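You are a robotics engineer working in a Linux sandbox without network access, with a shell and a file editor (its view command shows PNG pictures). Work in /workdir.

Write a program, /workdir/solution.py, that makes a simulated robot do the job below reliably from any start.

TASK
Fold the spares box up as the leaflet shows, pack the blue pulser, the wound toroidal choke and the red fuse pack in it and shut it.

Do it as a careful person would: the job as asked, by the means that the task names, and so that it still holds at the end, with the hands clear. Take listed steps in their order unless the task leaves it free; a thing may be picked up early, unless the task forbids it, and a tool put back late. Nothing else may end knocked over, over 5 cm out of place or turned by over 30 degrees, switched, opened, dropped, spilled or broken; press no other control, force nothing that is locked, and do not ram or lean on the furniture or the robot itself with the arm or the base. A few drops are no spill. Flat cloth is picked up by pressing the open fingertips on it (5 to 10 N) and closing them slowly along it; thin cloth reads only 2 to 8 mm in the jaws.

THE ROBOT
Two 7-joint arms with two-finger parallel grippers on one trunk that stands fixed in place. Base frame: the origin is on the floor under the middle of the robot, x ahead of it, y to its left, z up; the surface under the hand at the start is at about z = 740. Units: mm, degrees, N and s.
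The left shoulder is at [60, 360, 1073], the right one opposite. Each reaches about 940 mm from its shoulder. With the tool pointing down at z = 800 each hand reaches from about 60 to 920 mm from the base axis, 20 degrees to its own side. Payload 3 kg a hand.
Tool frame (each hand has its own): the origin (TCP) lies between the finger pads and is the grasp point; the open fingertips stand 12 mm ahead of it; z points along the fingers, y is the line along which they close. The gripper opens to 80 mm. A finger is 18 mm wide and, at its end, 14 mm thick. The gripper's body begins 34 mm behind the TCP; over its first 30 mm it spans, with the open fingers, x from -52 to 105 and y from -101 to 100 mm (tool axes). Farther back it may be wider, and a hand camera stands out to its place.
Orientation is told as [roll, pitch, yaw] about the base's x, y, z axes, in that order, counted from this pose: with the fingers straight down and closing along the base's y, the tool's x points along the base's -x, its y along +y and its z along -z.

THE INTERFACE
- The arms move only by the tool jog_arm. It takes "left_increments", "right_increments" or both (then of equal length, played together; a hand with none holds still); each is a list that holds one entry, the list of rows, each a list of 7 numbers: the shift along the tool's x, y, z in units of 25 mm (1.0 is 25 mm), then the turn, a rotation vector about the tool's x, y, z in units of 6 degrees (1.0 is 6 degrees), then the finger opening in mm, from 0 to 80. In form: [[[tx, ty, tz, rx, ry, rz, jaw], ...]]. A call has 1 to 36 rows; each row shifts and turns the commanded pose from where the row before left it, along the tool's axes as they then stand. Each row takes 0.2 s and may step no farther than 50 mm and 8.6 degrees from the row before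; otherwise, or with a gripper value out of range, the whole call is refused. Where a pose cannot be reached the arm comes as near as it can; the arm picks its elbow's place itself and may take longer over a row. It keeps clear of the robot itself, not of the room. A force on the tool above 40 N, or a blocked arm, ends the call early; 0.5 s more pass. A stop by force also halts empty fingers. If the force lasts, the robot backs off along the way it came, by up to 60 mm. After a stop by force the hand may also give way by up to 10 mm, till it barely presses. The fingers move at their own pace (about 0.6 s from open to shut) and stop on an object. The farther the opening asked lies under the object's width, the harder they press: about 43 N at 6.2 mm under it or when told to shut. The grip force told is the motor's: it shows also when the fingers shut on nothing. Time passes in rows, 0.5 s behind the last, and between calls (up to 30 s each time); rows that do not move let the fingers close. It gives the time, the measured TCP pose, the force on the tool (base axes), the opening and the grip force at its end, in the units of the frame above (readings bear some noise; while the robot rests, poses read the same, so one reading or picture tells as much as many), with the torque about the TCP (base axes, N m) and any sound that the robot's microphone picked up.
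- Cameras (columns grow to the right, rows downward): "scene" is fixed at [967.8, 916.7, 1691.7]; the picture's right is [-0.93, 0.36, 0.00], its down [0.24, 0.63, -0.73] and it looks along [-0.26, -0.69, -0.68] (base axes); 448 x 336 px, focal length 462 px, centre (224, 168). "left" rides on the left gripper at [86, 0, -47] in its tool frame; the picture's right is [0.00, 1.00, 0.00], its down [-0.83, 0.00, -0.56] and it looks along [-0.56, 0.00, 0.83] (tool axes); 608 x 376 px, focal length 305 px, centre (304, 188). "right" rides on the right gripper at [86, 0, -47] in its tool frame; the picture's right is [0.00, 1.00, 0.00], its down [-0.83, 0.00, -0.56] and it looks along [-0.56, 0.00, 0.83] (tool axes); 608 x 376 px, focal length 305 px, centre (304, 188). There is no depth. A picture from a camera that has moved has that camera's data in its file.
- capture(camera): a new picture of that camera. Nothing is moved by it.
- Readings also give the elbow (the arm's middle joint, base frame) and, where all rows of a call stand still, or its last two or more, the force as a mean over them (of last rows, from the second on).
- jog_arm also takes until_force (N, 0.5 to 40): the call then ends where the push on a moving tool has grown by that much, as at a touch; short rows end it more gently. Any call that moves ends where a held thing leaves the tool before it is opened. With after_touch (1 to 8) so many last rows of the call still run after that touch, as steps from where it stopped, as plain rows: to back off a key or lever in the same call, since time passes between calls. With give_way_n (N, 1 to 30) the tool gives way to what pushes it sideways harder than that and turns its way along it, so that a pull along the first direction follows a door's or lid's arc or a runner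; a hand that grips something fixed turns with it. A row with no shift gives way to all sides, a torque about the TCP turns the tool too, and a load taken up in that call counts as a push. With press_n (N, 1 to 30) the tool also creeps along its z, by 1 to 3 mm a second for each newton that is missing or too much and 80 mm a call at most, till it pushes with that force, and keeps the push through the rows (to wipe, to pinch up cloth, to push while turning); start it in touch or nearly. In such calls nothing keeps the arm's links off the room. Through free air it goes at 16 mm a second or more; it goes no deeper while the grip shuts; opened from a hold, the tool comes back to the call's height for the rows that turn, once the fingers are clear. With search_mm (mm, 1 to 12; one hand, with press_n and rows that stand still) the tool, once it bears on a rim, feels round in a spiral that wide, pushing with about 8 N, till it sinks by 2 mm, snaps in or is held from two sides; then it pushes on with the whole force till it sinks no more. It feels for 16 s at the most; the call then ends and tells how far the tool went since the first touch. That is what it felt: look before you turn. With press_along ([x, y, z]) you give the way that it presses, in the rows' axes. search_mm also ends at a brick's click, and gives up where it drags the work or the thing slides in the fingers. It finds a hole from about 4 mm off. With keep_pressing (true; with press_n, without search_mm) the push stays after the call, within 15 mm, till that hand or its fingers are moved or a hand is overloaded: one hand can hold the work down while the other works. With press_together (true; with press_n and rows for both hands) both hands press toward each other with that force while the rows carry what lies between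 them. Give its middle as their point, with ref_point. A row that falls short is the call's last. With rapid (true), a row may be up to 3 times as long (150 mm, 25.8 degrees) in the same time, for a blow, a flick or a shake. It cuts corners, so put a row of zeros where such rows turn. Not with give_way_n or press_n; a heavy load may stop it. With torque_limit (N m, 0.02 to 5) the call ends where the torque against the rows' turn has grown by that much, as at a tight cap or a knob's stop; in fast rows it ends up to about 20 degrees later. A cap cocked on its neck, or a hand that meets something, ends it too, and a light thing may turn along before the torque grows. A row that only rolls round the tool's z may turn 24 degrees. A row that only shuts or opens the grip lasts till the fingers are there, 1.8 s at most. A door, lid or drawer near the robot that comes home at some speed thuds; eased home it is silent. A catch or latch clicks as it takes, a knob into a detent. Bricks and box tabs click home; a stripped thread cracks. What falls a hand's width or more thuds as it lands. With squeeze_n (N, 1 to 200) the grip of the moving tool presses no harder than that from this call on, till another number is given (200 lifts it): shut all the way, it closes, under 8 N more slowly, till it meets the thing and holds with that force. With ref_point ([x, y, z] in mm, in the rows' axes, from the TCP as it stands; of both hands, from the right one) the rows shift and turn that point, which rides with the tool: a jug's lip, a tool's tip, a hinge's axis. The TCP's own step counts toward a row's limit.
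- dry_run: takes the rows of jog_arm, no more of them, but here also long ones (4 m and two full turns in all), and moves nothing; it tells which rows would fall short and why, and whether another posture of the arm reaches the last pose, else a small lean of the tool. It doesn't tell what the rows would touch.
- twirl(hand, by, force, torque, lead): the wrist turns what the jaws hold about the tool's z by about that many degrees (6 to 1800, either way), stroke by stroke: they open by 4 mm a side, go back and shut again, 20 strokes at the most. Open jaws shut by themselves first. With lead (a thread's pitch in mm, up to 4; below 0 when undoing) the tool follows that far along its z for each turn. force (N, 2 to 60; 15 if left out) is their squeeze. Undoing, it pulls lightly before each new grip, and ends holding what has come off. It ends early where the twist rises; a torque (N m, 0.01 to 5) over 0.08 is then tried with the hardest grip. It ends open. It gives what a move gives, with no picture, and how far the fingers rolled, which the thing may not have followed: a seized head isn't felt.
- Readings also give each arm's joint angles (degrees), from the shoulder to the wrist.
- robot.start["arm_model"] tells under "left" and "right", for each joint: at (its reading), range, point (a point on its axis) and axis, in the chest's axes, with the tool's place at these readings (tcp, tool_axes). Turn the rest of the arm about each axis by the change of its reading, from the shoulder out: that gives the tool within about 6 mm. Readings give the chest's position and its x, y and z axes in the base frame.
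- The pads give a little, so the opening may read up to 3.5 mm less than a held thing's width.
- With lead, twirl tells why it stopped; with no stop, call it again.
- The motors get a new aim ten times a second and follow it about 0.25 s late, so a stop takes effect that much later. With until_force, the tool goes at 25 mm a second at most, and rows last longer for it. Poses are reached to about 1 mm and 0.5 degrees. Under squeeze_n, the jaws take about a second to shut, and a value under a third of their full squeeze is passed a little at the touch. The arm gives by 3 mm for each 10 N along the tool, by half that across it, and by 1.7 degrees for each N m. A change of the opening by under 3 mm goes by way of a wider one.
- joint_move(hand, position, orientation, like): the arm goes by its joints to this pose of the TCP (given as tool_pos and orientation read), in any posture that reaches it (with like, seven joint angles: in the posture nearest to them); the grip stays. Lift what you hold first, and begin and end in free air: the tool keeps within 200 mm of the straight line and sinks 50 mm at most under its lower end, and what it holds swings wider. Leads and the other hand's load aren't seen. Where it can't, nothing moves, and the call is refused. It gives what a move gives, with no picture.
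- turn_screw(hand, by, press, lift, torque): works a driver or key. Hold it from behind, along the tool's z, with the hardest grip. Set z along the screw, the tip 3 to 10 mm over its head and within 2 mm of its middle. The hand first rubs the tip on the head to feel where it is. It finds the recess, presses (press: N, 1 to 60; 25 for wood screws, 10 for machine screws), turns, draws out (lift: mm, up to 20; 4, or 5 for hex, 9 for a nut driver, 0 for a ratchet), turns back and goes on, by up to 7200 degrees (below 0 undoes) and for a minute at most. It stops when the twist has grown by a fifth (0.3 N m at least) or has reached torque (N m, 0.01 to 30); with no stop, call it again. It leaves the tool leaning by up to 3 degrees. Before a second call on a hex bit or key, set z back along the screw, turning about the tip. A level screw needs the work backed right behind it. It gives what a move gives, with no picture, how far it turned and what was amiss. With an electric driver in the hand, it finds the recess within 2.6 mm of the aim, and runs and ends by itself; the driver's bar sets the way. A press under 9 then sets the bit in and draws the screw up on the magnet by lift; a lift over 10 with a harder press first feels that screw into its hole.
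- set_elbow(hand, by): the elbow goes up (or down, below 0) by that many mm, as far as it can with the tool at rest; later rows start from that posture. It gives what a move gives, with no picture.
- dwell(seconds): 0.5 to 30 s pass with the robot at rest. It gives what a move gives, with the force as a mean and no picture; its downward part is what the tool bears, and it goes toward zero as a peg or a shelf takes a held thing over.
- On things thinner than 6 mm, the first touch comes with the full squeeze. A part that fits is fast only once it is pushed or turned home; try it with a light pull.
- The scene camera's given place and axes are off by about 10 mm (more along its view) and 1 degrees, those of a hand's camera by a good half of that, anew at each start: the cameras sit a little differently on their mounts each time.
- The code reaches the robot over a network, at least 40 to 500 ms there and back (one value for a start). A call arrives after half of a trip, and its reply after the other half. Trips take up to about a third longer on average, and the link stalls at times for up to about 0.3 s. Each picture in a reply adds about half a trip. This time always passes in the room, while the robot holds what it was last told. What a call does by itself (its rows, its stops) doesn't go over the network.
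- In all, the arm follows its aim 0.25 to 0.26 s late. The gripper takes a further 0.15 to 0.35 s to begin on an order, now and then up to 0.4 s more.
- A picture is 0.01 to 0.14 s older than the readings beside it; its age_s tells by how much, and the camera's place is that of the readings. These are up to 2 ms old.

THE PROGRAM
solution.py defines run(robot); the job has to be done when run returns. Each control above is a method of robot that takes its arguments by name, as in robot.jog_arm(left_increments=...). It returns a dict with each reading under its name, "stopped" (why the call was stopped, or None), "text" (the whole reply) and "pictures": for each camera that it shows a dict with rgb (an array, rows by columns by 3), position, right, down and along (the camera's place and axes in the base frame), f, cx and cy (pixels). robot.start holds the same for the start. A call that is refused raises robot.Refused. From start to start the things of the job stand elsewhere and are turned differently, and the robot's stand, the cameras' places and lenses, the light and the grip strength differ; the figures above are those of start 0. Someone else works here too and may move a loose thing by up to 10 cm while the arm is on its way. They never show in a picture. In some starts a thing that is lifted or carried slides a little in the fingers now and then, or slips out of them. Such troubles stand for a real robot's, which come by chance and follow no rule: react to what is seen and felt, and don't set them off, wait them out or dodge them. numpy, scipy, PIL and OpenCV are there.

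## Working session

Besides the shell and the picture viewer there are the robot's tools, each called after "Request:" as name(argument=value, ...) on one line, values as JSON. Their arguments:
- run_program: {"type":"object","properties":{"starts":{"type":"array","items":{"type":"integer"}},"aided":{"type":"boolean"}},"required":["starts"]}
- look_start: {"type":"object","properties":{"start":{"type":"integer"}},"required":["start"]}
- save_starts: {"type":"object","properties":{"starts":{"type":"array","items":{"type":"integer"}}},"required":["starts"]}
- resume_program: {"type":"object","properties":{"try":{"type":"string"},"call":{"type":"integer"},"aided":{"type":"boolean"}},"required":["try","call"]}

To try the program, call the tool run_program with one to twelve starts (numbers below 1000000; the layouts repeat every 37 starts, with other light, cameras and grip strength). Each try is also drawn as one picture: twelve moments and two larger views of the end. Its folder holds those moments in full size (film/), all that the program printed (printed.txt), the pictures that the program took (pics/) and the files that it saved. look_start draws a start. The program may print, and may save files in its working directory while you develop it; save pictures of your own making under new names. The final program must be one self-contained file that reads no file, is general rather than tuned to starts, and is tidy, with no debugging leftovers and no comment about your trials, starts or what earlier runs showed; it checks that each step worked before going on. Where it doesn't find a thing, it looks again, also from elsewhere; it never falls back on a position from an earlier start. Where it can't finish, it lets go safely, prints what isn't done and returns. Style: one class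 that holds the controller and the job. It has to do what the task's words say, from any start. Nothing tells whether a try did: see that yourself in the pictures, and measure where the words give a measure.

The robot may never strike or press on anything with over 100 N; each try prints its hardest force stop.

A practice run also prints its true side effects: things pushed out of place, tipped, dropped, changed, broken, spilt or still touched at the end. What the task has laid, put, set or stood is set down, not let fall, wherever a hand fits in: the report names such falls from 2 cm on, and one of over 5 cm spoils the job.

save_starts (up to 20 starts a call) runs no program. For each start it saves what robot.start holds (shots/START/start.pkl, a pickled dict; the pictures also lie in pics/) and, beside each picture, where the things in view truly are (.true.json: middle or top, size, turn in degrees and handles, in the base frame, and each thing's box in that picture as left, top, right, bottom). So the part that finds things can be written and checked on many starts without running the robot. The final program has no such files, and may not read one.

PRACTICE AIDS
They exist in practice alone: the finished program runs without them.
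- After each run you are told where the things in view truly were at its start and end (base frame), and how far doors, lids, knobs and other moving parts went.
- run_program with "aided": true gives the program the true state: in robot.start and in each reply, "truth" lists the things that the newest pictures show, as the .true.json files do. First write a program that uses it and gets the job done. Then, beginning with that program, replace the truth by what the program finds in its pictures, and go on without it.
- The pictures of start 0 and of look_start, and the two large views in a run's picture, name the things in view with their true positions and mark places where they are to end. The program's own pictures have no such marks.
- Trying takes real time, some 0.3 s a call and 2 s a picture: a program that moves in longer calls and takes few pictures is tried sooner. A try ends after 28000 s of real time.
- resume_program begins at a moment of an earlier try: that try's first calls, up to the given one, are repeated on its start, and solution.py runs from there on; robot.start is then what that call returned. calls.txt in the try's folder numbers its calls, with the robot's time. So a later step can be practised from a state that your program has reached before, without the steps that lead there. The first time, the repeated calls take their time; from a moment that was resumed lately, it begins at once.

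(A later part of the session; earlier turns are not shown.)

```bash
cd /workdir && cat src/d_job.py
```

```text
    # ------------------------------------------------------------------ folding

    def step(self, what, done, action, panels=(), tries=2):
        """Repeats an action until the pictures show that it has worked."""
        for _ in range(tries):
            if done():
                return
            try:
                action()
            except InterruptedError as trouble:
                print(f'{what}: {trouble}')
            self.rise()
            self.survey(panels)
        if not done():
            raise RuntimeError(what)

    def stagger(self):
        """Sideways room between the hands that keeps the far arm off the near one when they work along y."""
        in_line = abs(self.box_axes[:2, 1] @ unit(self.origin[:2]))
        return np.interp(in_line, (.87, 1), (15, 45))

    def crease(self, panel):
        """Hand, point on the crease, outward azimuth, width and the hand's lean along the crease, to its own side."""
        if panel == 'flap':
            return self.lid_hand, vec(-15, FLAP_Y), 90, FLAP_WIDTH, vec(-14, 0)
        side = -1 if 'left' in panel else 1
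        hand = self.lid_hand if side < 0 else self.tray_hand
        if 'side' in panel:
            return hand, vec(side * SIDE_X, 0), 90 - 90 * side, SIDE_WIDTH, vec(0, 0)
        return hand, vec(side * WING_X, 200), 90 - 90 * side, WING_WIDTH, vec(0, -12 if side > 0 else 0)

    def lift_edge(self, hand, across, outward, width, angle):
        """Catches a flat panel's edge by friction and bends it up, so that a gap stays under it."""
        for _ in range(3):
            self.skim_table(hand, across(0, 0)['z'])
            depth = self.bear_on(hand, lambda d: across(FINGER + width - d, SKIM), vec(*outward, 0), 6, 13)
            arc = np.r_[2, 5, 8, 12, np.linspace(17, angle, 4)]
            self.go(hand, *(across(FINGER + width * cos(a) - depth, SKIM + width * sin(a)) for a in arc))
            caught = self.force(hand) @ vec(*outward, 1) > 3
            self.origin = self.origin - self.box_axes[:, :2] @ outward * (depth - 3)
            self.go(hand, across(width + 17, 4 + width * sin(angle), n=3), across(width + 17, 7, n=2),
                    across(width + 17, 2.5, n=2))
            if caught:
                return

    def fold_panel(self, panel, bend_to, lean, hold_at, hold_lean):
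        """Folds a side, wing or flap by bend_to degrees, from which it springs back by about two fifths."""
        hand, hinge, az, width, sway = self.crease(panel)
        outward, dip = heading(az), FINGER_END * sin(np.linalg.norm(sway))

        def across(distance, z, tilt=0, **more):
            lx, ly = tilt * outward + sway
            return to(*(hinge + outward * distance), z + dip, lx=lx, ly=ly, **more)

        def under_edge(angle):
            return across(FINGER + (width - 4) * cos(angle), max(2.5, (width - 4) * sin(angle) - 6.5),
                          np.interp(angle, (12, 60), (0, min(lean, 10))))

        def on_face(angle, **more):
            radius, off = .66 * width, CARD / 2 + FINGER * abs(sin(angle + lean))
            return across(radius * cos(angle) + off * sin(angle), radius * sin(angle) - off * cos(angle), lean, **more)

        lx, ly = -hold_lean * outward
        hold = to(*(hinge - outward * hold_at), az=az + 180, lx=lx, ly=ly, jaw=60)
        hold.update({'flap': to(x=20), 'left wing': to(y=192)}.get(panel, {}))
        now = self.angle[panel]
        first = float(np.clip(now - 15, 12, 60))
        start = across(width + 15, SKIM if now < 10 else under_edge(first)['z'] - dip, az=az, jaw=0 if dip else 20)
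        self.hold_and_reach(hand, start, hold)
        if now < 10:
            self.lift_edge(hand, across, outward, width, 38)
        path = [dict(under_edge(first), n=3)] + [under_edge(a) for a in np.linspace(first, 76, 8)[1:]]
        if bend_to > 90:
            sweep = np.linspace(95, bend_to, 2 + int(bend_to - 95) // 15)
            path += [on_face(a, n=2) for a in sweep] + [to(n=14)]
            path += [on_face(a) for a in sweep[::-2]] + [across(22, .8 * width, lean, n=2)]
        self.go(hand, *path, across(width + 15, width, n=3))

    def fold_sides(self):
        left, right = 'left side', 'right side'
        self.step('raising the first side', lambda: self.angle[left] > 22,
                  lambda: self.fold_panel(left, 76, 10, 112, 8), [left])
        self.step('folding the second side', lambda: self.angle[right] > 72,
                  lambda: self.fold_panel(right, 158, 15, 115, 12), [right])
        self.step('folding the first side', lambda: self.angle[left] > 72,
                  lambda: self.fold_panel(left, 158, 20, 128, 0), [left])

    def fold_ear(self, side, end, bend_to):
        """Swings an ear inward with the pad of the outer finger; low at first, lest the side lean in."""
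        hand, jaw = self.lid_hand if end > 0 else self.tray_hand, 32

        def at(angle, z):
            off = CARD / 2 + 7 * abs(cos(angle)) + FINGER * abs(sin(angle))
            return to(side * (SIDE_X - 40 * sin(angle) + off * cos(angle) - 7 - jaw / 2),
                      end * (EAR_Y + 40 * cos(angle) + off * sin(angle)), z)

        hold = to(end * min(self.stagger(), 35), -end * 115, az=-end * 90, lx=0, ly=-end * 18, jaw=70)
        self.hold_and_reach(hand, dict(at(-36, 11), az=end * 90, lx=0, ly=end * 12, jaw=jaw), hold)
        self.go(hand, *(at(a, 11) for a in (-15, 0, 15, 30, 45)), at(60, 14), at(75, 18), at(90, 20),
                *(at(a, 20) for a in np.linspace(102, bend_to, 5)), to(n=18),
                *(at(a, 24) for a in np.linspace(bend_to - 15, 45, 5)))

    def fold_ears(self):
        for end, name, bend_to, least in ((-1, 'front', 154, 65), (1, 'back', 154, 65)):
            for side, ear in ((-1, f'left {name} ear'), (1, f'right {name} ear')):
                self.step(f'folding a {name} ear', lambda: self.angle[ear] > least,
                          lambda: self.fold_ear(side, end, bend_to), [ear])

    def back_hold(self):
        return to(-self.stagger(), 114, az=90, lx=0, ly=20, jaw=50)

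    def curl_front(self):
        """Creases the inner wall and stands it up. Pushing down on its edge keeps the narrow wall top from giving way."""
        hand, width = self.tray_hand, 46

        def across(distance, z, **more):
            return to(0, -INNER_Y - distance, z, **more)

        def on_edge(angle):
            overlap = np.interp(angle, (25, 90), (5, 18))
            return across(FINGER - 4 + width * cos(angle), max(2.5, 2 + width * sin(angle) - overlap))

        def on_face(angle):
            return across(*(vec(FINGER, 3) + 27 * heading(angle) + CARD / 2 * heading(angle - 90)), n=2)

        now = self.front_slope()
        first = float(np.clip(now - 20, 12, 50))
        start = across(width + 15, SKIM if now < 12 else on_edge(first)['z'], az=-90, lx=0, ly=0, jaw=12)
        self.hold_and_reach(hand, start, self.back_hold())
        if now < 12:
            self.lift_edge(hand, across, vec(0, -1), width, 52)
        self.go(hand, dict(on_edge(first), n=3), *(on_edge(a) for a in np.linspace(first, 90, 10)[1:]),
                *(on_face(a) for a in (115, 132, 149)), to(n=8), across(2, 32, n=2), across(28, 55, n=2))

    def front_slope(self):
        return self.angle['front wall'] + self.angle['wall top'] + self.angle['inner wall']

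    def raise_front(self):
        hand = self.tray_hand

        def at(angle):
            return to(0, -WALL_Y - 50 * cos(angle) + 20 * sin(angle / 9), 22 + 49 * sin(angle), ly=angle / 9)

        self.hold_and_reach(hand, to(0, -135, 22, az=0, lx=0, ly=0, jaw=60), self.back_hold())
        self.go(hand, to(y=-130, jaw=0, n=6), *(at(a) for a in np.linspace(10, 88, 9)), to(n=10),
                to(y=-105, jaw=70, ly=0, n=4), to(y=-115, z=110, n=2))

    def roll_front(self):
        """Stands the front wall up, rolls the inner wall over the ears and down, and presses its tabs into the slots."""
        hand, x = self.tray_hand, max(0, self.stagger() - 22)

        def pad(y, z, lean=-15, jaw=60, n=2):
            """Places the end of the inner finger's pad."""
            return to(x, y - jaw / 2 * cos(lean), z + jaw / 2 * sin(lean), ly=lean, jaw=jaw, n=n)

        on_back_ears = to(0, EAR_Y + 2, az=90, lx=0, ly=20, jaw=80)
        self.hold_and_reach(hand, dict(pad(-160, 57), az=0, lx=0), on_back_ears, height=48, press=12)
        self.go(self.lid_hand, to(y=EAR_Y - 1, z=42, jaw=61, n=5))
        self.go(hand, pad(-124, 58, n=3), pad(-103, 65), pad(-70, 66, n=3), pad(-58, 55), pad(-54, 42),
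                pad(-51, 29, jaw=50), pad(-53, 18, -17, 36, 3))
        told = self.go(hand, to(y=-73, z=13, jaw=0, n=3), to(n=2))
        told += self.go(hand, to(y=-EAR_Y, z=11, ly=-8, n=4))
        told += self.go(hand, to(y=-EAR_Y, z=10, ly=0, n=4))
        self.go(self.lid_hand, to(z=80, n=3))
        for _ in range(3):
            told += self.go(hand, to(z=3, n=3)) + self.go(hand, to(n=3), to(z=-7, n=6), to(n=4), squeeze_n=2)
            told += self.go(hand, to(z=0, n=4), squeeze_n=200)
            if 'click' in told:
                break
        self.go(hand, to(z=9, n=2), to(jaw=70, n=4))

    def fold_front(self):
        panels = ['front wall', 'wall top', 'inner wall']
        self.step('lifting the inner wall', lambda: self.front_slope() > 55, self.curl_front, panels)
        self.step('raising the front wall', lambda: self.angle['front wall'] > 28, self.raise_front, panels)
        self.step('locking the inner wall', lambda: self.front_slope() > 255, self.roll_front, panels)

    def slide_needed(self, lid_points, tray_points, least, most):
        """The slide along y that brings these (x, y, lx, ly) in reach, best between least and most from the first place."""
        slid = self.box_axes[:, 1] @ (self.origin - self.first_origin)

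        def excess(slide):
            return max(self.stretch(hand, self.in_base(hand, vec(x, y + slide, 0, 0, lx, ly, 0))) - ARM_SPAN
                       for hand, points in ((self.lid_hand, lid_points), (self.tray_hand, tray_points))
                       for x, y, lx, ly in points)

        wanted = np.clip(slid, least, most) - slid
        return min(wanted + np.arange(-240, 240, 5.), key=lambda slide: (max(0, excess(slide)), abs(slide - wanted)))

    def slide_blank(self, distance):
        """Draws the flat blank along its own length, with the fingertips of both hands pressed on it."""
        places = self.station({self.lid_hand: to(-35, 230, az=90, lx=0, ly=0, jaw=60),
                               self.tray_hand: to(35, 0, az=-90, lx=0, ly=0, jaw=60)})
        self.move({hand: [dict(place, z=12), to(z=5, n=3), to(z=0, n=3),
                          to(y=place['y'] + distance, n=int(abs(distance) / 8) + 2), to(z=12, n=3)]
                   for hand, place in places.items()})
        self.origin = self.origin + self.box_axes[:, 1] * distance * .8

    def slide_tray(self, distance):
        """Draws the box along its own length by its front wall."""
        hand, grip, rows = self.tray_hand, to(0, -EAR_Y, az=0, lx=0, ly=0, jaw=50), int(abs(distance) / 20) + 2
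        self.station({hand: grip, self.lid_hand: to(-70, 130 + max(distance, 0), az=90, lx=0, ly=0, jaw=50)})
        self.go(hand, dict(grip, z=22, n=5), to(jaw=0, n=5), to(y=distance - EAR_Y, n=rows), to(n=2), to(jaw=50, n=4))
        self.origin = self.origin + self.box_axes[:, 1] * distance

    def bring_in_reach(self, slide, *needs):
        self.step('sliding the box into reach', lambda: abs(self.slide_needed(*needs)) < 12,
                  lambda: slide(self.slide_needed(*needs)))

    def raise_lid(self):
        """Folds the back wall: one hand holds a side while the other swings the lid up by its flap."""
        hand, holder = self.lid_hand, self.tray_hand

        def at(angle, **more):
            lean = max(0, angle - 25) * .45
            tip = vec(WALL_Y, CARD / 2) + (FLAP_Y - WALL_Y) * heading(angle) + 12.5 * heading(90 + lean)
            return to(-35, *tip, ly=-lean, **more)

        self.station({hand: dict(at(0), y=FLAP_Y + 8, az=180, lx=0, jaw=60),
                      holder: to(SIDE_X, -40, az=-90, lx=0, ly=-15, jaw=40)})
        self.move({hand: [to(z=14, n=5), at(0, jaw=0, n=6)], holder: [to(z=28, n=5), to(jaw=0, n=6)]})
        self.free_z = 200.0
        self.go(hand, *(at(a) for a in range(6, 97, 5)), to(n=17))
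        self.go(hand, *(at(a) for a in range(88, 39, -6)), to(jaw=70, n=4), to(z=self.free_z, n=3))
        self.go(holder, to(jaw=40, n=3))

    def fold_lid(self):
        self.bring_in_reach(self.slide_tray, [(-134, 200, 0, 0), (-15, 332, -14, 0)],
                            [(134, 200, 0, -12), (51, 192, 10, 0), (0, -EAR_Y, 0, 0)], -80, -70)
        self.step('folding the flap', lambda: self.angle['flap'] > 52, lambda: self.fold_panel('flap', 112, 15, 103, 0), ['flap'])
        for wing in ('left wing', 'right wing'):
            self.step('folding a wing', lambda: self.angle[wing] > 87, lambda: self.fold_panel(wing, 178, 10, 128, 10), [wing])
        self.bring_in_reach(self.slide_tray, [(-35, 283, 0, 0), (-25, 265, 0, 22)], [(25, -145, 0, -25)], -140, 200)

    def fold_tray(self):
        self.bring_in_reach(self.slide_blank, [(-145, 0, 0, 0), (92, 101, 0, 12), (-92, 101, 0, 12)],
                            [(145, 0, 0, 0), (-92, -101, 0, -12), (0, -195, 0, -15)], -200, 200)
        self.fold_sides()
        self.fold_ears()
        self.fold_front()

    # ------------------------------------------------------------------ packing

    def obstacles(self, part, back_wall):
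        """Points on the box with its back wall at that angle, on the other parts and on the leaflet."""
        frames = self.panel_frames(dict(self.angle, **{'back wall': back_wall}))
        outlines = [(PANELS[name][3] @ frames[name][0].T + frames[name][1]) @ self.box_axes.T + self.origin for name in PANELS]
        outlines += [rectangle(centre, yaw, size, TABLE + size[2])
                     for name, (centre, yaw, size) in self.parts.items() if name != part]
        if self.leaflet is not None:
            outlines += list(np.linspace(self.leaflet[:2], self.leaflet[:1:-1], 12))
        return np.concatenate([along_outline(outline, 15)[0] for outline in outlines])

    def clearance(self, hand, pose, points):
        """The least gap between these points and the hand or forearm. Shut jaws are taken to hold a part."""
        axes, span = self.tool_axes(pose), pose[6] / 2 + FINGER_END
        fingers = ((-FINGER, FINGER), (-span, span), (4, 46)) if pose[6] else ((-32, 32), (-42, 42), (-4, 46))
        boxes = np.array(HAND_BOXES + [fingers])
        outside = abs(((points - pose[:3]) @ axes * (1, 1, -1))[:, None] - boxes.mean(2)) - np.ptp(boxes, axis=2) / 2
        gap = (np.linalg.norm(np.maximum(outside, 0), axis=2) + np.minimum(outside.max(2), 0)).min()
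        top = pose[:3] - 222 * axes[:, 2]
        wrist = top + 88 * unit(axes[:, :2] @ axes[:, :2].T @ (SHOULDER[hand] - top))
        forearm = unit(SHOULDER[hand] - wrist)
        nearest = wrist + np.outer(np.clip((points - wrist) @ forearm, -50, 400), forearm)
        return min(gap, np.linalg.norm(points - nearest, axis=1).min() - 70)

    def cheapest(self, options, points, room):
        """Of options (cost, hand, poses), the best once a lack of room around the poses is added to the cost."""
        best = np.inf, None, None
        for cost, hand, poses in sorted(options, key=lambda option: option[0]):
            total = cost
            for pose in poses:
                if total < best[0]:
                    total = max(total, cost + 3 * (room - self.clearance(hand, pose, points)))
            if total < best[0]:
                best = total, hand, poses
        return best

    def plan_grasp(self, part, back_wall):
        """The least awkward grasp as (cost, hand, pose). A far part is taken with the wrist leaning back."""
        centre, yaw, size = self.parts[part]
        options = []
        for hand, turn in itertools.product(HANDS, range(0, 360, 15)):
            skew, az = abs(wrap(4 * turn)) / 4, wrap(yaw + turn, MID_AZIMUTH[hand])
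            jaw, twist = min(80, size[0] * abs(sin(turn)) + size[1] * abs(cos(turn)) + 20), abs(az - MID_AZIMUTH[hand])
            for lean, short in ((0, 0), (-10, 0), (10, 0), (20, 0), (30, 0), (40, 0), (42, 10)):
                tip = centre + vec(*-short * heading(az), max(4, 2 + FINGER * abs(sin(lean))))
                pose = vec(*tip, az, *-lean * heading(az), jaw)
                if self.stretch(hand, pose) < ARM_SPAN + 5 and twist < 150:
                    cost = .6 * abs(lean) + .7 * skew + short + twist / 40
                    cost += (hand == 'left') * (8 + max(0, -centre[1]) / 5)
                    options.append((cost, hand, [pose + vec(0, 0, up, 0, 0, 0, 0) for up in (0, 50, 100)]))
        if not options:
            raise RuntimeError(f'reaching the {part}')
        cost, hand, poses = self.cheapest(options, self.obstacles(part, back_wall), 10)
        return cost, hand, poses[0]

    def plan_carry(self, part, back_wall, hand, grasp, x, y, az):
        """A low way from a grasp to over a place, as (cost, poses). The hand comes upright on the way."""
        start, options = self.in_box(grasp), []
        low = 68 + np.hypot(*start[4:6]) / 2
        for z, turn, (share_x, share_y), out in itertools.product(
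                (low, 130, 200), (0, -40, 40, -80, 80), ((.5, .5), (0, .7), (0, .2), (.7, 0)), (0, -30, 30, 70)):
            via = start[:2] + (vec(x, y) - start[:2]) * (share_x, share_y) + (out * np.sign(start[0]), 0)
            pose, poses = vec(*grasp[:2], TABLE + z, *grasp[3:6], 0), []
            for waypoint in (to(*via, az=start[3] + turn, lx=start[4] / 2, ly=start[5] / 2), to(x, y, lx=0, ly=0), to(az=az)):
                poses += self.interpolate(hand, [waypoint], pose)
                pose = poses[-1]
            if max(self.stretch(hand, pose) for pose in poses) < ARM_SPAN + 5:
                options.append(((z - low) / 4 + len(poses) / 8 + abs(out) / 30, hand, poses))
        return self.cheapest(options, self.obstacles(part, back_wall), 12)[::2]

    def park(self, hand):
        """Takes a hand back toward the robot, then up and out to its own side."""
        side = 1 if hand == 'left' else -1
        back, out = (self.in_box(vec(x, y, TABLE, 0, 0, 0, 0))[:2] for x, y in ((310, 120 + 240 * side), (310, 360 * side)))
        if np.linalg.norm(self.in_box(self.aim[hand])[:2] - out) > 30:
            self.go(hand, self.upward(hand), to(*back, lx=0, ly=0), to(z=HIGH_Z + 40), to(*out))

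    def hover(self, hand, pose):
        """Takes one hand to over a pose by a high way, with the other out of its way."""
        place = dict(zip(POSE, self.in_box(pose)))
        way = [dict(place, z=80, n=3)]
        if np.linalg.norm((pose - self.aim[hand])[[0, 1, 3]]) > 25:
            self.park(self.other(hand))
            way = [self.within_reach(hand, to(z=HIGH_Z)), self.within_reach(hand, dict(place, z=HIGH_Z))] + way
        self.go(hand, *way)

    def pick(self, part):
        """Grips a part, after a look from close by. Returns the hand and its pose."""
        _, hand, grasp = self.plan_grasp(part, self.angle['back wall'])
        for _ in range(4):
            self.hover(hand, grasp)
            self.locate(part, hand)
            _, hand, grasp = self.plan_grasp(part, self.angle['back wall'])
            if np.linalg.norm((grasp - self.aim[hand])[[0, 1, 3]]) < 20:
                break
        self.hover(hand, grasp)
        self.go(hand, to(z=34, n=2), to(z=grasp[2] - TABLE, n=4), to(jaw=0, n=4), resumes=0)
        if not min(self.parts[part][2][:2]) - 7 < self.reading[hand + '_width'] < grasp[6] - 5:
            raise InterruptedError('the grasp missed')
        return hand, grasp

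    def transfer(self, part, x, y, az, floor):
        """Carries a part to a place and sets it down with a light grip, in which it can settle flat."""
        try:
            hand, grasp = self.pick(part)
            width = self.reading[hand + '_width']
            _, poses = self.plan_carry(part, self.angle['back wall'], hand, grasp, x, y, az)
            way = [dict(zip(POSE, self.in_box(pose))) for pose in poses]
            self.go(hand, to(z=way[0]['z'], n=3), *way, to(z=floor + 12 + np.hypot(*grasp[4:6]) / 2, n=3), resumes=0)
            self.parts[part] = self.origin + self.box_axes @ (x, y, floor), *self.parts[part][1:]
            self.go(hand, to(n=2), to(z=floor + 3.5, n=5), squeeze_n=8, resumes=0)
            self.go(hand, to(jaw=min(80, width + 10), n=4), to(z=75, n=4), squeeze_n=200)
        finally:
            self.let_go()
        self.locate(part, hand)

    def let_go(self):
        """Opens a hand that is still shut, after lowering what it holds until that touches down."""
        for hand in HANDS:
            if self.aim[hand][6] == 0:
                if self.reading[hand + '_width'] > 15:
                    self.jog({hand: self.interpolate(hand, [to(z=5, n=12)])}, until_force=3)
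                self.go(hand, to(jaw=min(80, self.reading[hand + '_width'] + 16), n=4), squeeze_n=200)

    def barred_by_lid(self, part):
        def cost(back_wall):
            grasp_cost, hand, grasp = self.plan_grasp(part, back_wall)
            return grasp_cost + self.plan_carry(part, back_wall, hand, grasp, *PLACES[part])[0]

        return cost(42) > cost(self.angle['back wall']) + 18

    def fetch(self, part):
        """Brings a part to where the box's side has lain."""
        side = np.sign(self.box_axes[:, 0] @ sum(centre - self.origin for centre, _, _ in self.parts.values()))
        others = [centre for name, (centre, _, _) in self.parts.items() if name != part]

        def room(y):
            spot = self.origin + self.box_axes @ (side * 124, y, 0)
            return min([np.linalg.norm(spot - other) for other in others] + [90]) - abs(y - 30) / 10

        self.transfer(part, side * 124, max(range(-40, 71, 10), key=room), 90 + 90 * side, 0)

    def packed(self, part):
        centre, _, size = self.parts[part]
        return np.linalg.norm((self.box_axes.T @ (centre - self.origin))[:2] - PLACES[part][:2]) < 20 and size[2] < 44

    def pack(self):
        for part in PARTS:
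            self.step(f'fetching the {part}', lambda: not self.barred_by_lid(part), lambda: self.fetch(part))
        self.step('folding the back wall', lambda: self.angle['back wall'] > 20, self.raise_lid, ['back wall', 'lid', 'flap'])
        for part in PARTS:
            self.step(f'packing the {part}', lambda: self.packed(part), lambda: self.transfer(part, *PLACES[part], CARD))

    # ------------------------------------------------------------------ shutting

    def shut_lid(self):
        """One hand swings the lid over; the other keeps the box from sliding and then tucks the flap in."""
        pusher, tucker, x, lean = self.lid_hand, self.tray_hand, self.stagger() / 2, 22
        length, top = FLAP_Y - WALL_Y, TOP_Y - WALL_Y + CARD / 2

        def behind(slope):
            corner = vec(WALL_Y, CARD / 2) + length * heading(slope)
            along = heading(max(slope, 90 - lean))
            return to(-x, *(corner - 20 * along + (FINGER + CARD / 2) * heading(-lean)))

        def on_lid(slope, **more):
            radius, off = np.interp(slope, (90, 135), (128, 102)), CARD / 2 + FINGER * abs(sin(slope + lean))
            return to(-x, *(vec(WALL_Y, top) + radius * heading(slope) + off * heading(slope - 90)), **more)

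        def tuck(y, z, n=3):
            return to(x, y - FINGER * cos(25), z - FINGER * sin(25), n=n)

        flap = self.corners('flap')
        first = np.clip(azimuth(flap[0, 1:] - (WALL_Y, 0)) - 3, 12, 70)
        self.station({pusher: to(-x, flap[:, 1].max() + 19, az=90, lx=0, ly=lean, jaw=40),
                      tucker: dict(tuck(-100, 30), az=-90, lx=0, ly=-25, jaw=50)})
        self.move({pusher: [to(z=behind(first)['z'], n=6)], tucker: [tuck(-100, 30, 6), tuck(-82, 30)]})
        self.go(pusher, *(behind(a) for a in np.linspace(first, 90, 12)))
        self.go(pusher, *(on_lid(a) for a in range(95, 131, 5)))
        self.go(tucker, tuck(-135, 30), dict(tuck(-135, 76), jaw=30))
        self.go(pusher, *(on_lid(a) for a in np.linspace(135, 158, 6)))
        self.go(tucker, tuck(-100, 76), tuck(-85, 69), tuck(-72, 66))
        self.go(tucker, tuck(-64, 66))
        self.move({pusher: [on_lid(163, n=3), on_lid(170, n=4)], tucker: [to(n=3), tuck(-68, 64, 4)]})
        self.go(tucker, tuck(-130, 66, 4))
        self.go(pusher, on_lid(176, n=3), on_lid(181, n=4), to(n=10))
        self.go(pusher, to(z=75, n=3))
```

```bash
cd /workdir && cat dev/aid.py dev/mk dev/L dev/tools.py dev/sheet.py; ls runs | tail -30; ls shots/6 shots/6/pics; cat shots/6/pics/*left*.true.json | head -c 3000
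```

```text
LOG = []
def print(*a):
    LOG.append(' '.join(map(str, a))); open('log.txt', 'w').write('\n'.join(LOG) + '\n')
import pickle, sys, traceback
np.set_printoptions(precision=1, suppress=True, linewidth=200)
SHORT = {'left side': 'LS', 'right side': 'RS', 'left front ear': 'LF', 'right front ear': 'RF', 'left back ear': 'LB', 'right back ear': 'RB', 'front wall': 'FW', 'wall top': 'WT', 'inner wall': 'IW', 'back wall': 'BW', 'lid': 'LID', 'left wing': 'LW', 'right wing': 'RW', 'flap': 'FL'}
class Spy:
    def __init__(s, robot): s.r = robot; s.start = robot.start; s.Refused = robot.Refused; s.n = 0; s.T = {}; s.note(robot.start); s.pics = []
    def note(s, res):
        s.T.update({t['name'].replace('spares box ', '').replace('lid ', ''): t for t in res.get('truth', [])})
    def __getattr__(s, k):
        def f(**kw):
            res = getattr(s.r, k)(**kw); s.n += 1; s.note(res)
            if k == 'capture': s.pics.append((s.n, kw['camera']))
            return res
        return f
class Logged(BoxPacker):
    def __init__(s, robot):
        super().__init__(Spy(robot)); s.seen = {}; s.tipped = False; s.records = []
    def true_angles(s):
        sw = lambda k: k if s.mirror > 0 else k.replace('left', '#').replace('right', 'left').replace('#', 'right')
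        return {k: s.robot.T[sw(k)]['now'] for k in SHORT if sw(k) in s.robot.T}
    def true_pose(s):
        T = s.robot.T; b = T.get('spares box')
        if not b: return None
        C = vec(*b['centre'][:2], TABLE); y = rotation((0, 0, b['yaw']))[:, 1]
        return C - y * WALL_Y * (1 - cos(b['tilt'])), b['yaw'], b['tilt']
    def state(s):
        now = {}; p = s.true_pose()
        if p: now['box'] = f"{(s.box_axes.T @ (p[0] - s.origin))[:2].round().astype(int)}{wrap(p[1] - s.yaw):.0f}t{p[2]:.0f}"
        now.update({SHORT[k]: f"{v:.0f}".replace('-0', '0') for k, v in s.true_angles().items()})
        ch = {k: v for k, v in now.items() if (v != s.seen.get(k) if k == 'box' else abs(float(v) - float(s.seen.get(k, 0))) > 1)}
        s.seen.update(ch); return ' '.join(f'{k}={v}' for k, v in ch.items())
    def jog(s, tracks, **o):
        text = super().jog(tracks, **o); L = s.reading
        st = [f.name for f in traceback.extract_stack() if f.name not in ('jog', 'move', 'go', '<lambda>', '<genexpr>')]
        extra = [l[:32] if 'passed its limit' in l else l[:200] for l in text.split('\n') if not l.startswith(('time_s', 'left_', 'right_', 'chest', 'left joints', 'right joints', 'stops so'))]
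        t = f"#{s.robot.n} {st[-1]} t{L['time_s']:.0f}"
        for h in tracks: t += f" {'A' if h == s.lid_hand else 'B'}{s.place(h)[:3]} F{s.force(h).round().astype(int)} w{L[h + '_width']:.0f}"
        print(t, '|', s.state(), *('// ' + e for e in extra)); s.dump(); return text
    def dump(s):
        keep = {k: v for k, v in s.__dict__.items() if k not in ('robot', 'reading', 'records', 'seen', 'views')}
        s.records.append(pickle.dumps(dict(n=s.robot.n, state=keep, T=s.robot.T, pics=list(s.robot.pics), true=s.true_angles(), meas={h: s.measured(h) for h in HANDS})))
        pickle.dump(s.records, open('records.pkl', 'wb'))
class Aided(Logged):
    def survey(s, panels=()):
        for h in HANDS + ('scene',) * (s.free_z > 150): s.robot.capture(camera=h)
        s.origin, s.yaw, _ = s.true_pose(); s.angle.update(s.true_angles()); s.true_parts(); s.dump()
    def true_parts(s):
        T = s.robot.T; s.parts = {k: (vec(*T[k]['centre'][:2], TABLE), T[k]['yaw'], PARTS[k]) for k in PARTS}; s.leaflet = None
        if 'leaflet' in T: s.leaflet = (LEAFLET - (0, 96.5, 0)) @ rotation((0, 0, T['leaflet']['yaw'])).T + (*T['leaflet']['centre'][:2], TABLE)
    def locate(s, part, hand):
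        s.robot.capture(camera=hand); s.true_parts(); s.dump()
    def find_box(s):
        s.origin, s.yaw, _ = s.true_pose(); s.first_origin = s.origin
        s.share_work()
        print('yaw', s.yaw, s.origin, s.lid_hand, s.mirror)
#!/bin/bash
# mk 'python statements' [class] [run call]
cd /workdir; cat src/[a-d]_*.py dev/aid.py > solution.py
python3 - "$@" >> solution.py <<'P'
import sys,glob,pickle
a=sys.argv[1:]; cls=a[1] if len(a)>1 else 'Aided'
print(f"def run(robot):\n    s = {cls}(robot)")
if len(a)>2:
    f=glob.glob(f'/workdir/runs/{a[2]}*/**/records.pkl',recursive=True)[0]
    R=[pickle.loads(r) for r in pickle.load(open(f,'rb'))]; r=[r for r in R if r['n']<=int(a[3])][-1]
    print(f"    r = pickle.loads({pickle.dumps(r)!r}); s.__dict__.update(r['state']); s.robot.T = {{**r['T'], **s.robot.T}}; s.robot.n = {a[3]}; s.angle.setdefault('floor', 0.)")
print("    try:\n        "+a[0]+"\n    except Exception: print(traceback.format_exc()[-600:])")
P
#!/bin/bash
d=$(ls -d /workdir/runs/$1* | tail -1); cat $(find $d -name log.txt) | sed 's/  */ /g; s/\[ /[/g; s/ \]/]/g' | grep -v -E '^#[0-9]+ (station|rise) .*\| *(box=\S+ \S+)? *$'
import numpy as np, cv2, json, os, pickle
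from PIL import Image
def load(path):
    d=json.load(open(path.replace('.png','.json'))); d['rgb']=np.array(Image.open(path).convert('RGB')); return d
def proj(pic,P):
    d=np.asarray(P,float)-np.array(pic['position'])
    z=d@np.array(pic['along'])
    return np.stack([pic['cx']+pic['f']*(d@np.array(pic['right']))/z, pic['cy']+pic['f']*(d@np.array(pic['down']))/z],-1)
def truths(s):
    T={}
    for c in ['scene','left','right']:
        for t in json.load(open(f'/workdir/shots/{s}/pics/000_{c}.true.json'))['things']: T[t['name'].replace('spares box ','')]=t
    return T
STARTS=[s for s in range(200) if os.path.exists(f'/workdir/shots/{s}/start.pkl')]
import sys,glob,os
from PIL import Image, ImageDraw
run=sorted(glob.glob('/workdir/runs/'+(sys.argv[1] if sys.argv[1]!='last' else '')+'*'))[-1]
fs=[f for f in sorted(glob.glob(run+'/pics/*.png')) if not os.path.basename(f).startswith('000')]
sel=sys.argv[2] if len(sys.argv)>2 else ':'
cols=int(sys.argv[3]) if len(sys.argv)>3 else 3
sc=float(sys.argv[4]) if len(sys.argv)>4 else 1
print(run,len(fs))
idx=list(range(len(fs)))
idx=[idx[int(i)] for i in sel.split(',')] if ':' not in sel else eval(f'idx[{sel}]')
w,h=int(608*sc),int(376*sc)
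W=Image.new('RGB',(w*min(cols,len(idx)),h*((len(idx)+cols-1)//cols)))
for i,k in enumerate(idx):
    f=fs[k]; im=Image.open(f).convert('RGB')
    if 'scene' in f and len(sys.argv)>5:
        x,y,ww=map(int,sys.argv[5].split(',')); im=im.crop((x,y,x+ww,y+ww*376//608))
    im=im.resize((int(im.width*h/im.height),h),Image.LANCZOS)
    ImageDraw.Draw(im).text((3,3),f'{k} '+os.path.basename(f),fill=(255,0,255))
    W.paste(im,(w*(i%cols),h*(i//cols)))
W.save('/workdir/pics/a.png')
038_start4
039_start4
040_start4
041_start4
042_start4
043_start4
044_start4
045_start4
046_start6
047_start6
048_start6
049_start6
050_start6
051_start6
052_start6
053_start6
054_start6
055_start6
056_start6
057_start6
058_start6
059_start6
060_start6
061_start6
062_start6
063_start6
064_start6
065_start6
066_start6
067_start6
shots/6:
pics
start.pkl

shots/6/pics:
000_left.json
000_left.png
000_left.true.json
000_right.json
000_right.png
000_right.true.json
000_scene.json
000_scene.png
000_scene.true.json
{"time_s": 0.0, "things": [{"name": "spares box", "centre": [543.0, 48.0, 741.0], "size": [163.0, 158.0, 3.0], "yaw": -58.0, "tilt": 0, "foot_top_z": [740.0, 743.0], "box": [5, 55, 225, 238]}, {"name": "blue pulser", "centre": [872.0, 63.0, 750.0], "size": [46.0, 55.0, 21.0], "yaw": 59.0, "tilt": 0, "foot_top_z": [740.0, 761.0], "box": [173, 320, 211, 354]}, {"name": "spares box inside", "top": [545.0, 49.0, 743.0], "size": [136.0, 121.0], "yaw": -58.0}, {"name": "wound toroidal choke", "centre": [612.0, -147.0, 750.0], "size": [42.0, 42.0, 20.0], "yaw": -180.0, "tilt": 0, "foot_top_z": [740.0, 760.0], "box": [0, 217, 5, 226]}, {"name": "red fuse pack", "centre": [770.0, -56.0, 750.0], "size": [52.0, 30.0, 20.0], "yaw": -134.0, "tilt": 0, "foot_top_z": [740.0, 760.0], "box": [72, 281, 122, 314]},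 {"name": "spares box right front ear", "centre": [509.0, -97.0, 741.0], "handles": [[488.0, -105.0, 741.0]], "moves": "turns", "axis": [-0.53, 0.85, 0.0], "pivot": [535.0, -82.0, 741.0], "now": -0.0, "shut_open": [90.0, 0.0], "box": [0, 140, 6, 151]}, {"name": "spares box left side", "centre": [488.0, 138.0, 741.0], "moves": "turns", "axis": [0.85, 0.53, 0.0], "pivot": [500.0, 117.0, 741.0], "now": 0.0, "shut_open": [90.0, 0.0], "box": [111, 26, 257, 181]}, {"name": "spares box left back ear", "centre": [575.0, 192.0, 741.0], "handles": [[598.0, 194.0, 741.0]], "moves": "turns", "axis": [0.53, -0.85, 0.0], "pivot": [552.0, 178.0, 741.0], "now": 0.0, "shut_open": [90.0, 0.0], "box": [225, 163, 277, 213]}, {"name": "spares box right side", "centre": [599.0, -42.0, 741.0], "moves": "turns", "axis": [-0.85, -0.53, 0.0], "pivot": [586.0, -21.0, 741.0], "now": 0.0, "shut_open": [90.0, 0.0], "box": [0, 145, 124, 250]}, {"name": "spares box wall top", "centre": [432.0, -21.0, 741.0], "moves": "turns", "axis": [-0.53, 0.85, 0.0], "pivot": [435.0, -19.0, 741.0], "now": -0.0, "shut_open": [90.0, 0.0], "box": [0, 0, 57, 59]}, {"name": "spares box inner wall", "centre": [409.0, -35.0, 741.0], "handles": [[396.0, -43.0, 741.0]], "moves": "turns", "axis": [-0.53, 0.85, 0.0], "pivot": [429.0, -22.0, 741.0], "now": 0.0, "shut_open": [90.0, 0.0], "box": [0, 0, 44, 44]}, {"name": "spares box front wall", "centre": [455.0, -6.0, 741.0], "moves": "turns", "axis": [-0.53, 0.85, 0.0], "pivot": [476.0, 6.0, 741.0], "now": -0.0, "shut_open": [90.0, 0.0], "box": [0, 0, 109, 142]}, {"name": "spares box left front ear", "centre": [399.0, 83.0, 741.0], "handles": [[384.0, 62.0, 741.0]], "moves": "turns", "axis": [-0.53, 0.85, 0.0], "pivot": [423.0, 99.0, 741.0], "now": -0.0, "shut_open": [90.0, 0.0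], "box": [63, 0, 147, 56]}, {"name": "spares box left lid wing", "centre": [667.0, 236.0, 741.0], "handles": [[669.0, 254.0, 741.0]], "moves": "turns", "axis": [0.85, 0.53, 0.0], "pivot": [674.0, 219.0, 741.0], "now": 0.0, "shut_open": [90.0, 0.0], "box": [251, 214, 326, 279]}, {"name": "spares box back wall", "centre": [631.0, 102.0, 741.0], "moves": "turns", "axis": [0.53, -0.85, 0.0], 
```

```bash
cd /workdir && python -c "
from PIL import Image
import glob
ims=[]
W=Image.new('RGB',(608*2+448,376*3))
for r,s in enumerate((1,6,27)):
    x=0
    for c in ('left','right','scene'):
        f=glob.glob(f'shots/{s}/pics/*{c}.png')[0]
        im=Image.open(f);W.paste(im,(x,376*r));x+=im.size[0]
W.save('pics/a.png')
"
```

```text
(no output)
```

View /workdir/pics/a.png

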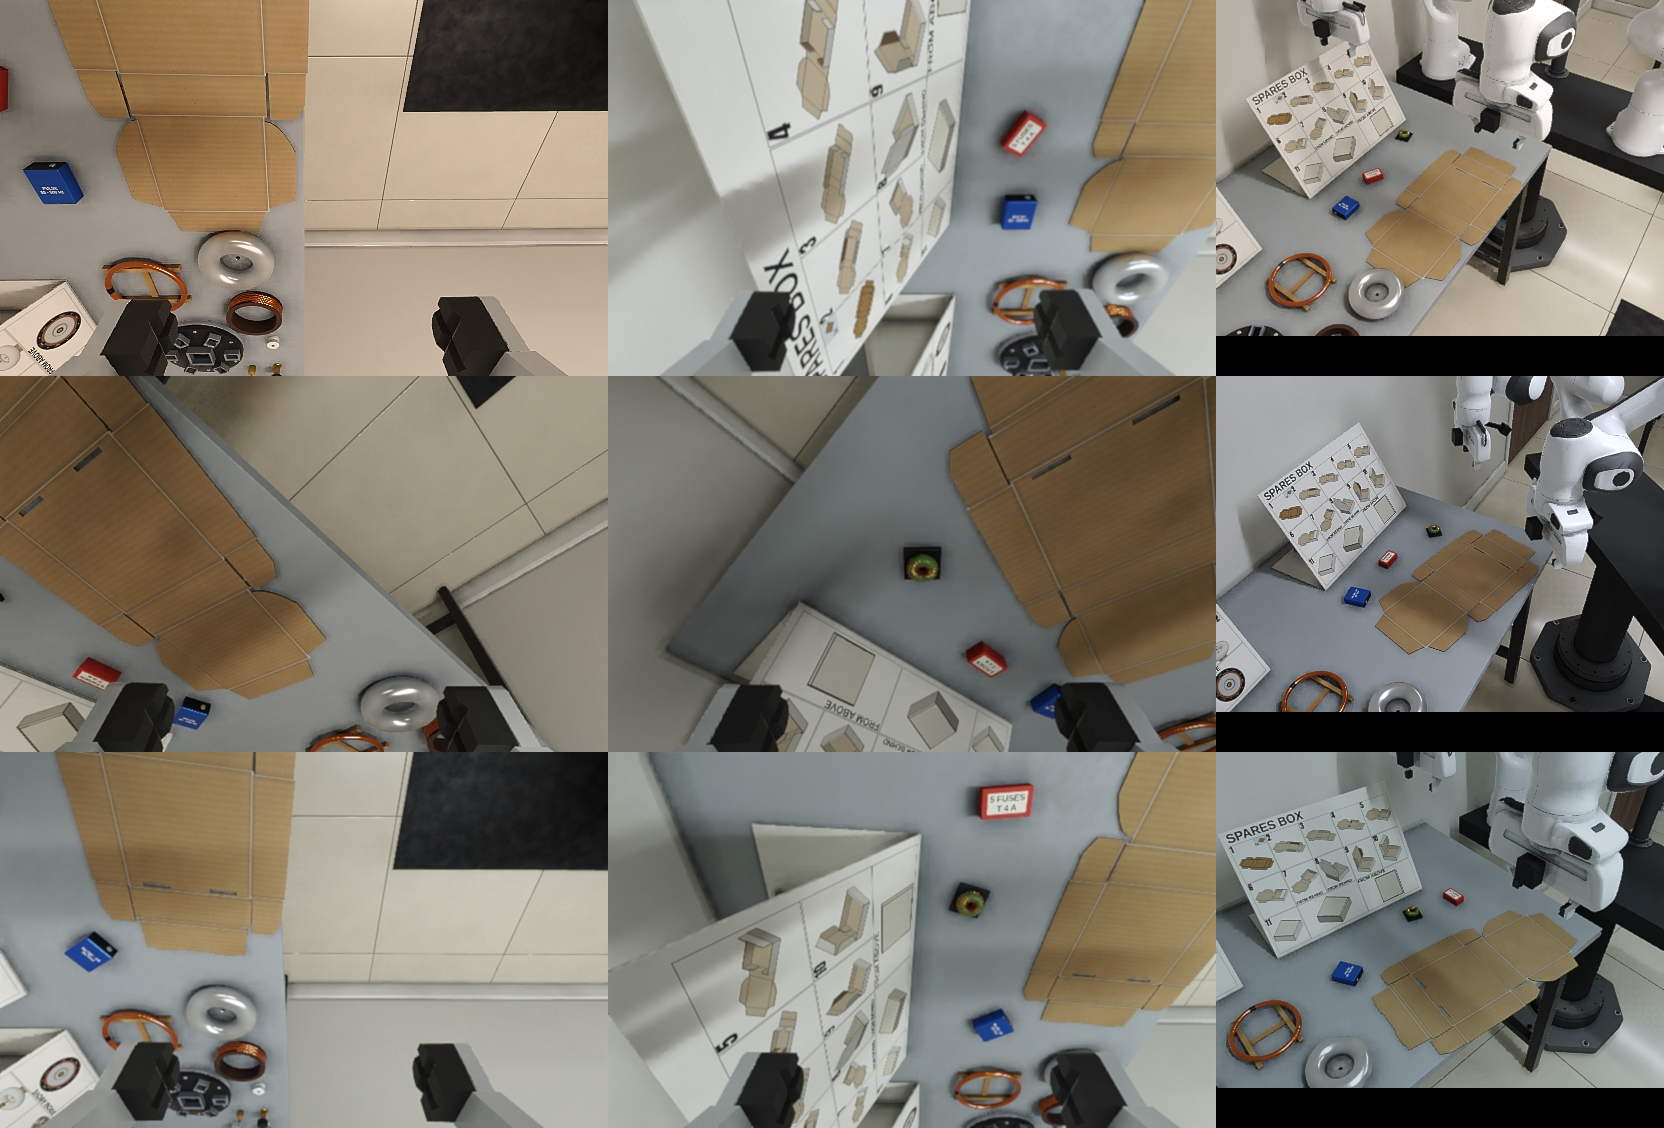

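```bash
cd /workdir && for r in runs/0{46,47,48,49,50,51,52,53,54,55,56,57,58,59,60,61,62,63,64,65,66,67}*; do echo $r $(ls $r/pics/*.png | grep -v 000_ | wc -l); done | tr '\n' ' '; python dev/sheet.py 052 : 4 0.7
```

```text
runs/046_start6 24 runs/047_start6 5 runs/048_start6 5 runs/049_start6 5 runs/050_start6 1 runs/051_start6 20 runs/052_start6 20 runs/053_start6 1 runs/054_start6 0 runs/055_start6 3 runs/056_start6 11 runs/057_start6 3 runs/058_start6 11 runs/059_start6 5 runs/060_start6 5 runs/061_start6 9 runs/062_start6 7 runs/063_start6 5 runs/064_start6 6 runs/065_start6 7 runs/066_start6 8 runs/067_start6 36 /workdir/runs/052_start6 20ls: cannot access 'runs/054_start6/pics/*.png': No such file or directory
```

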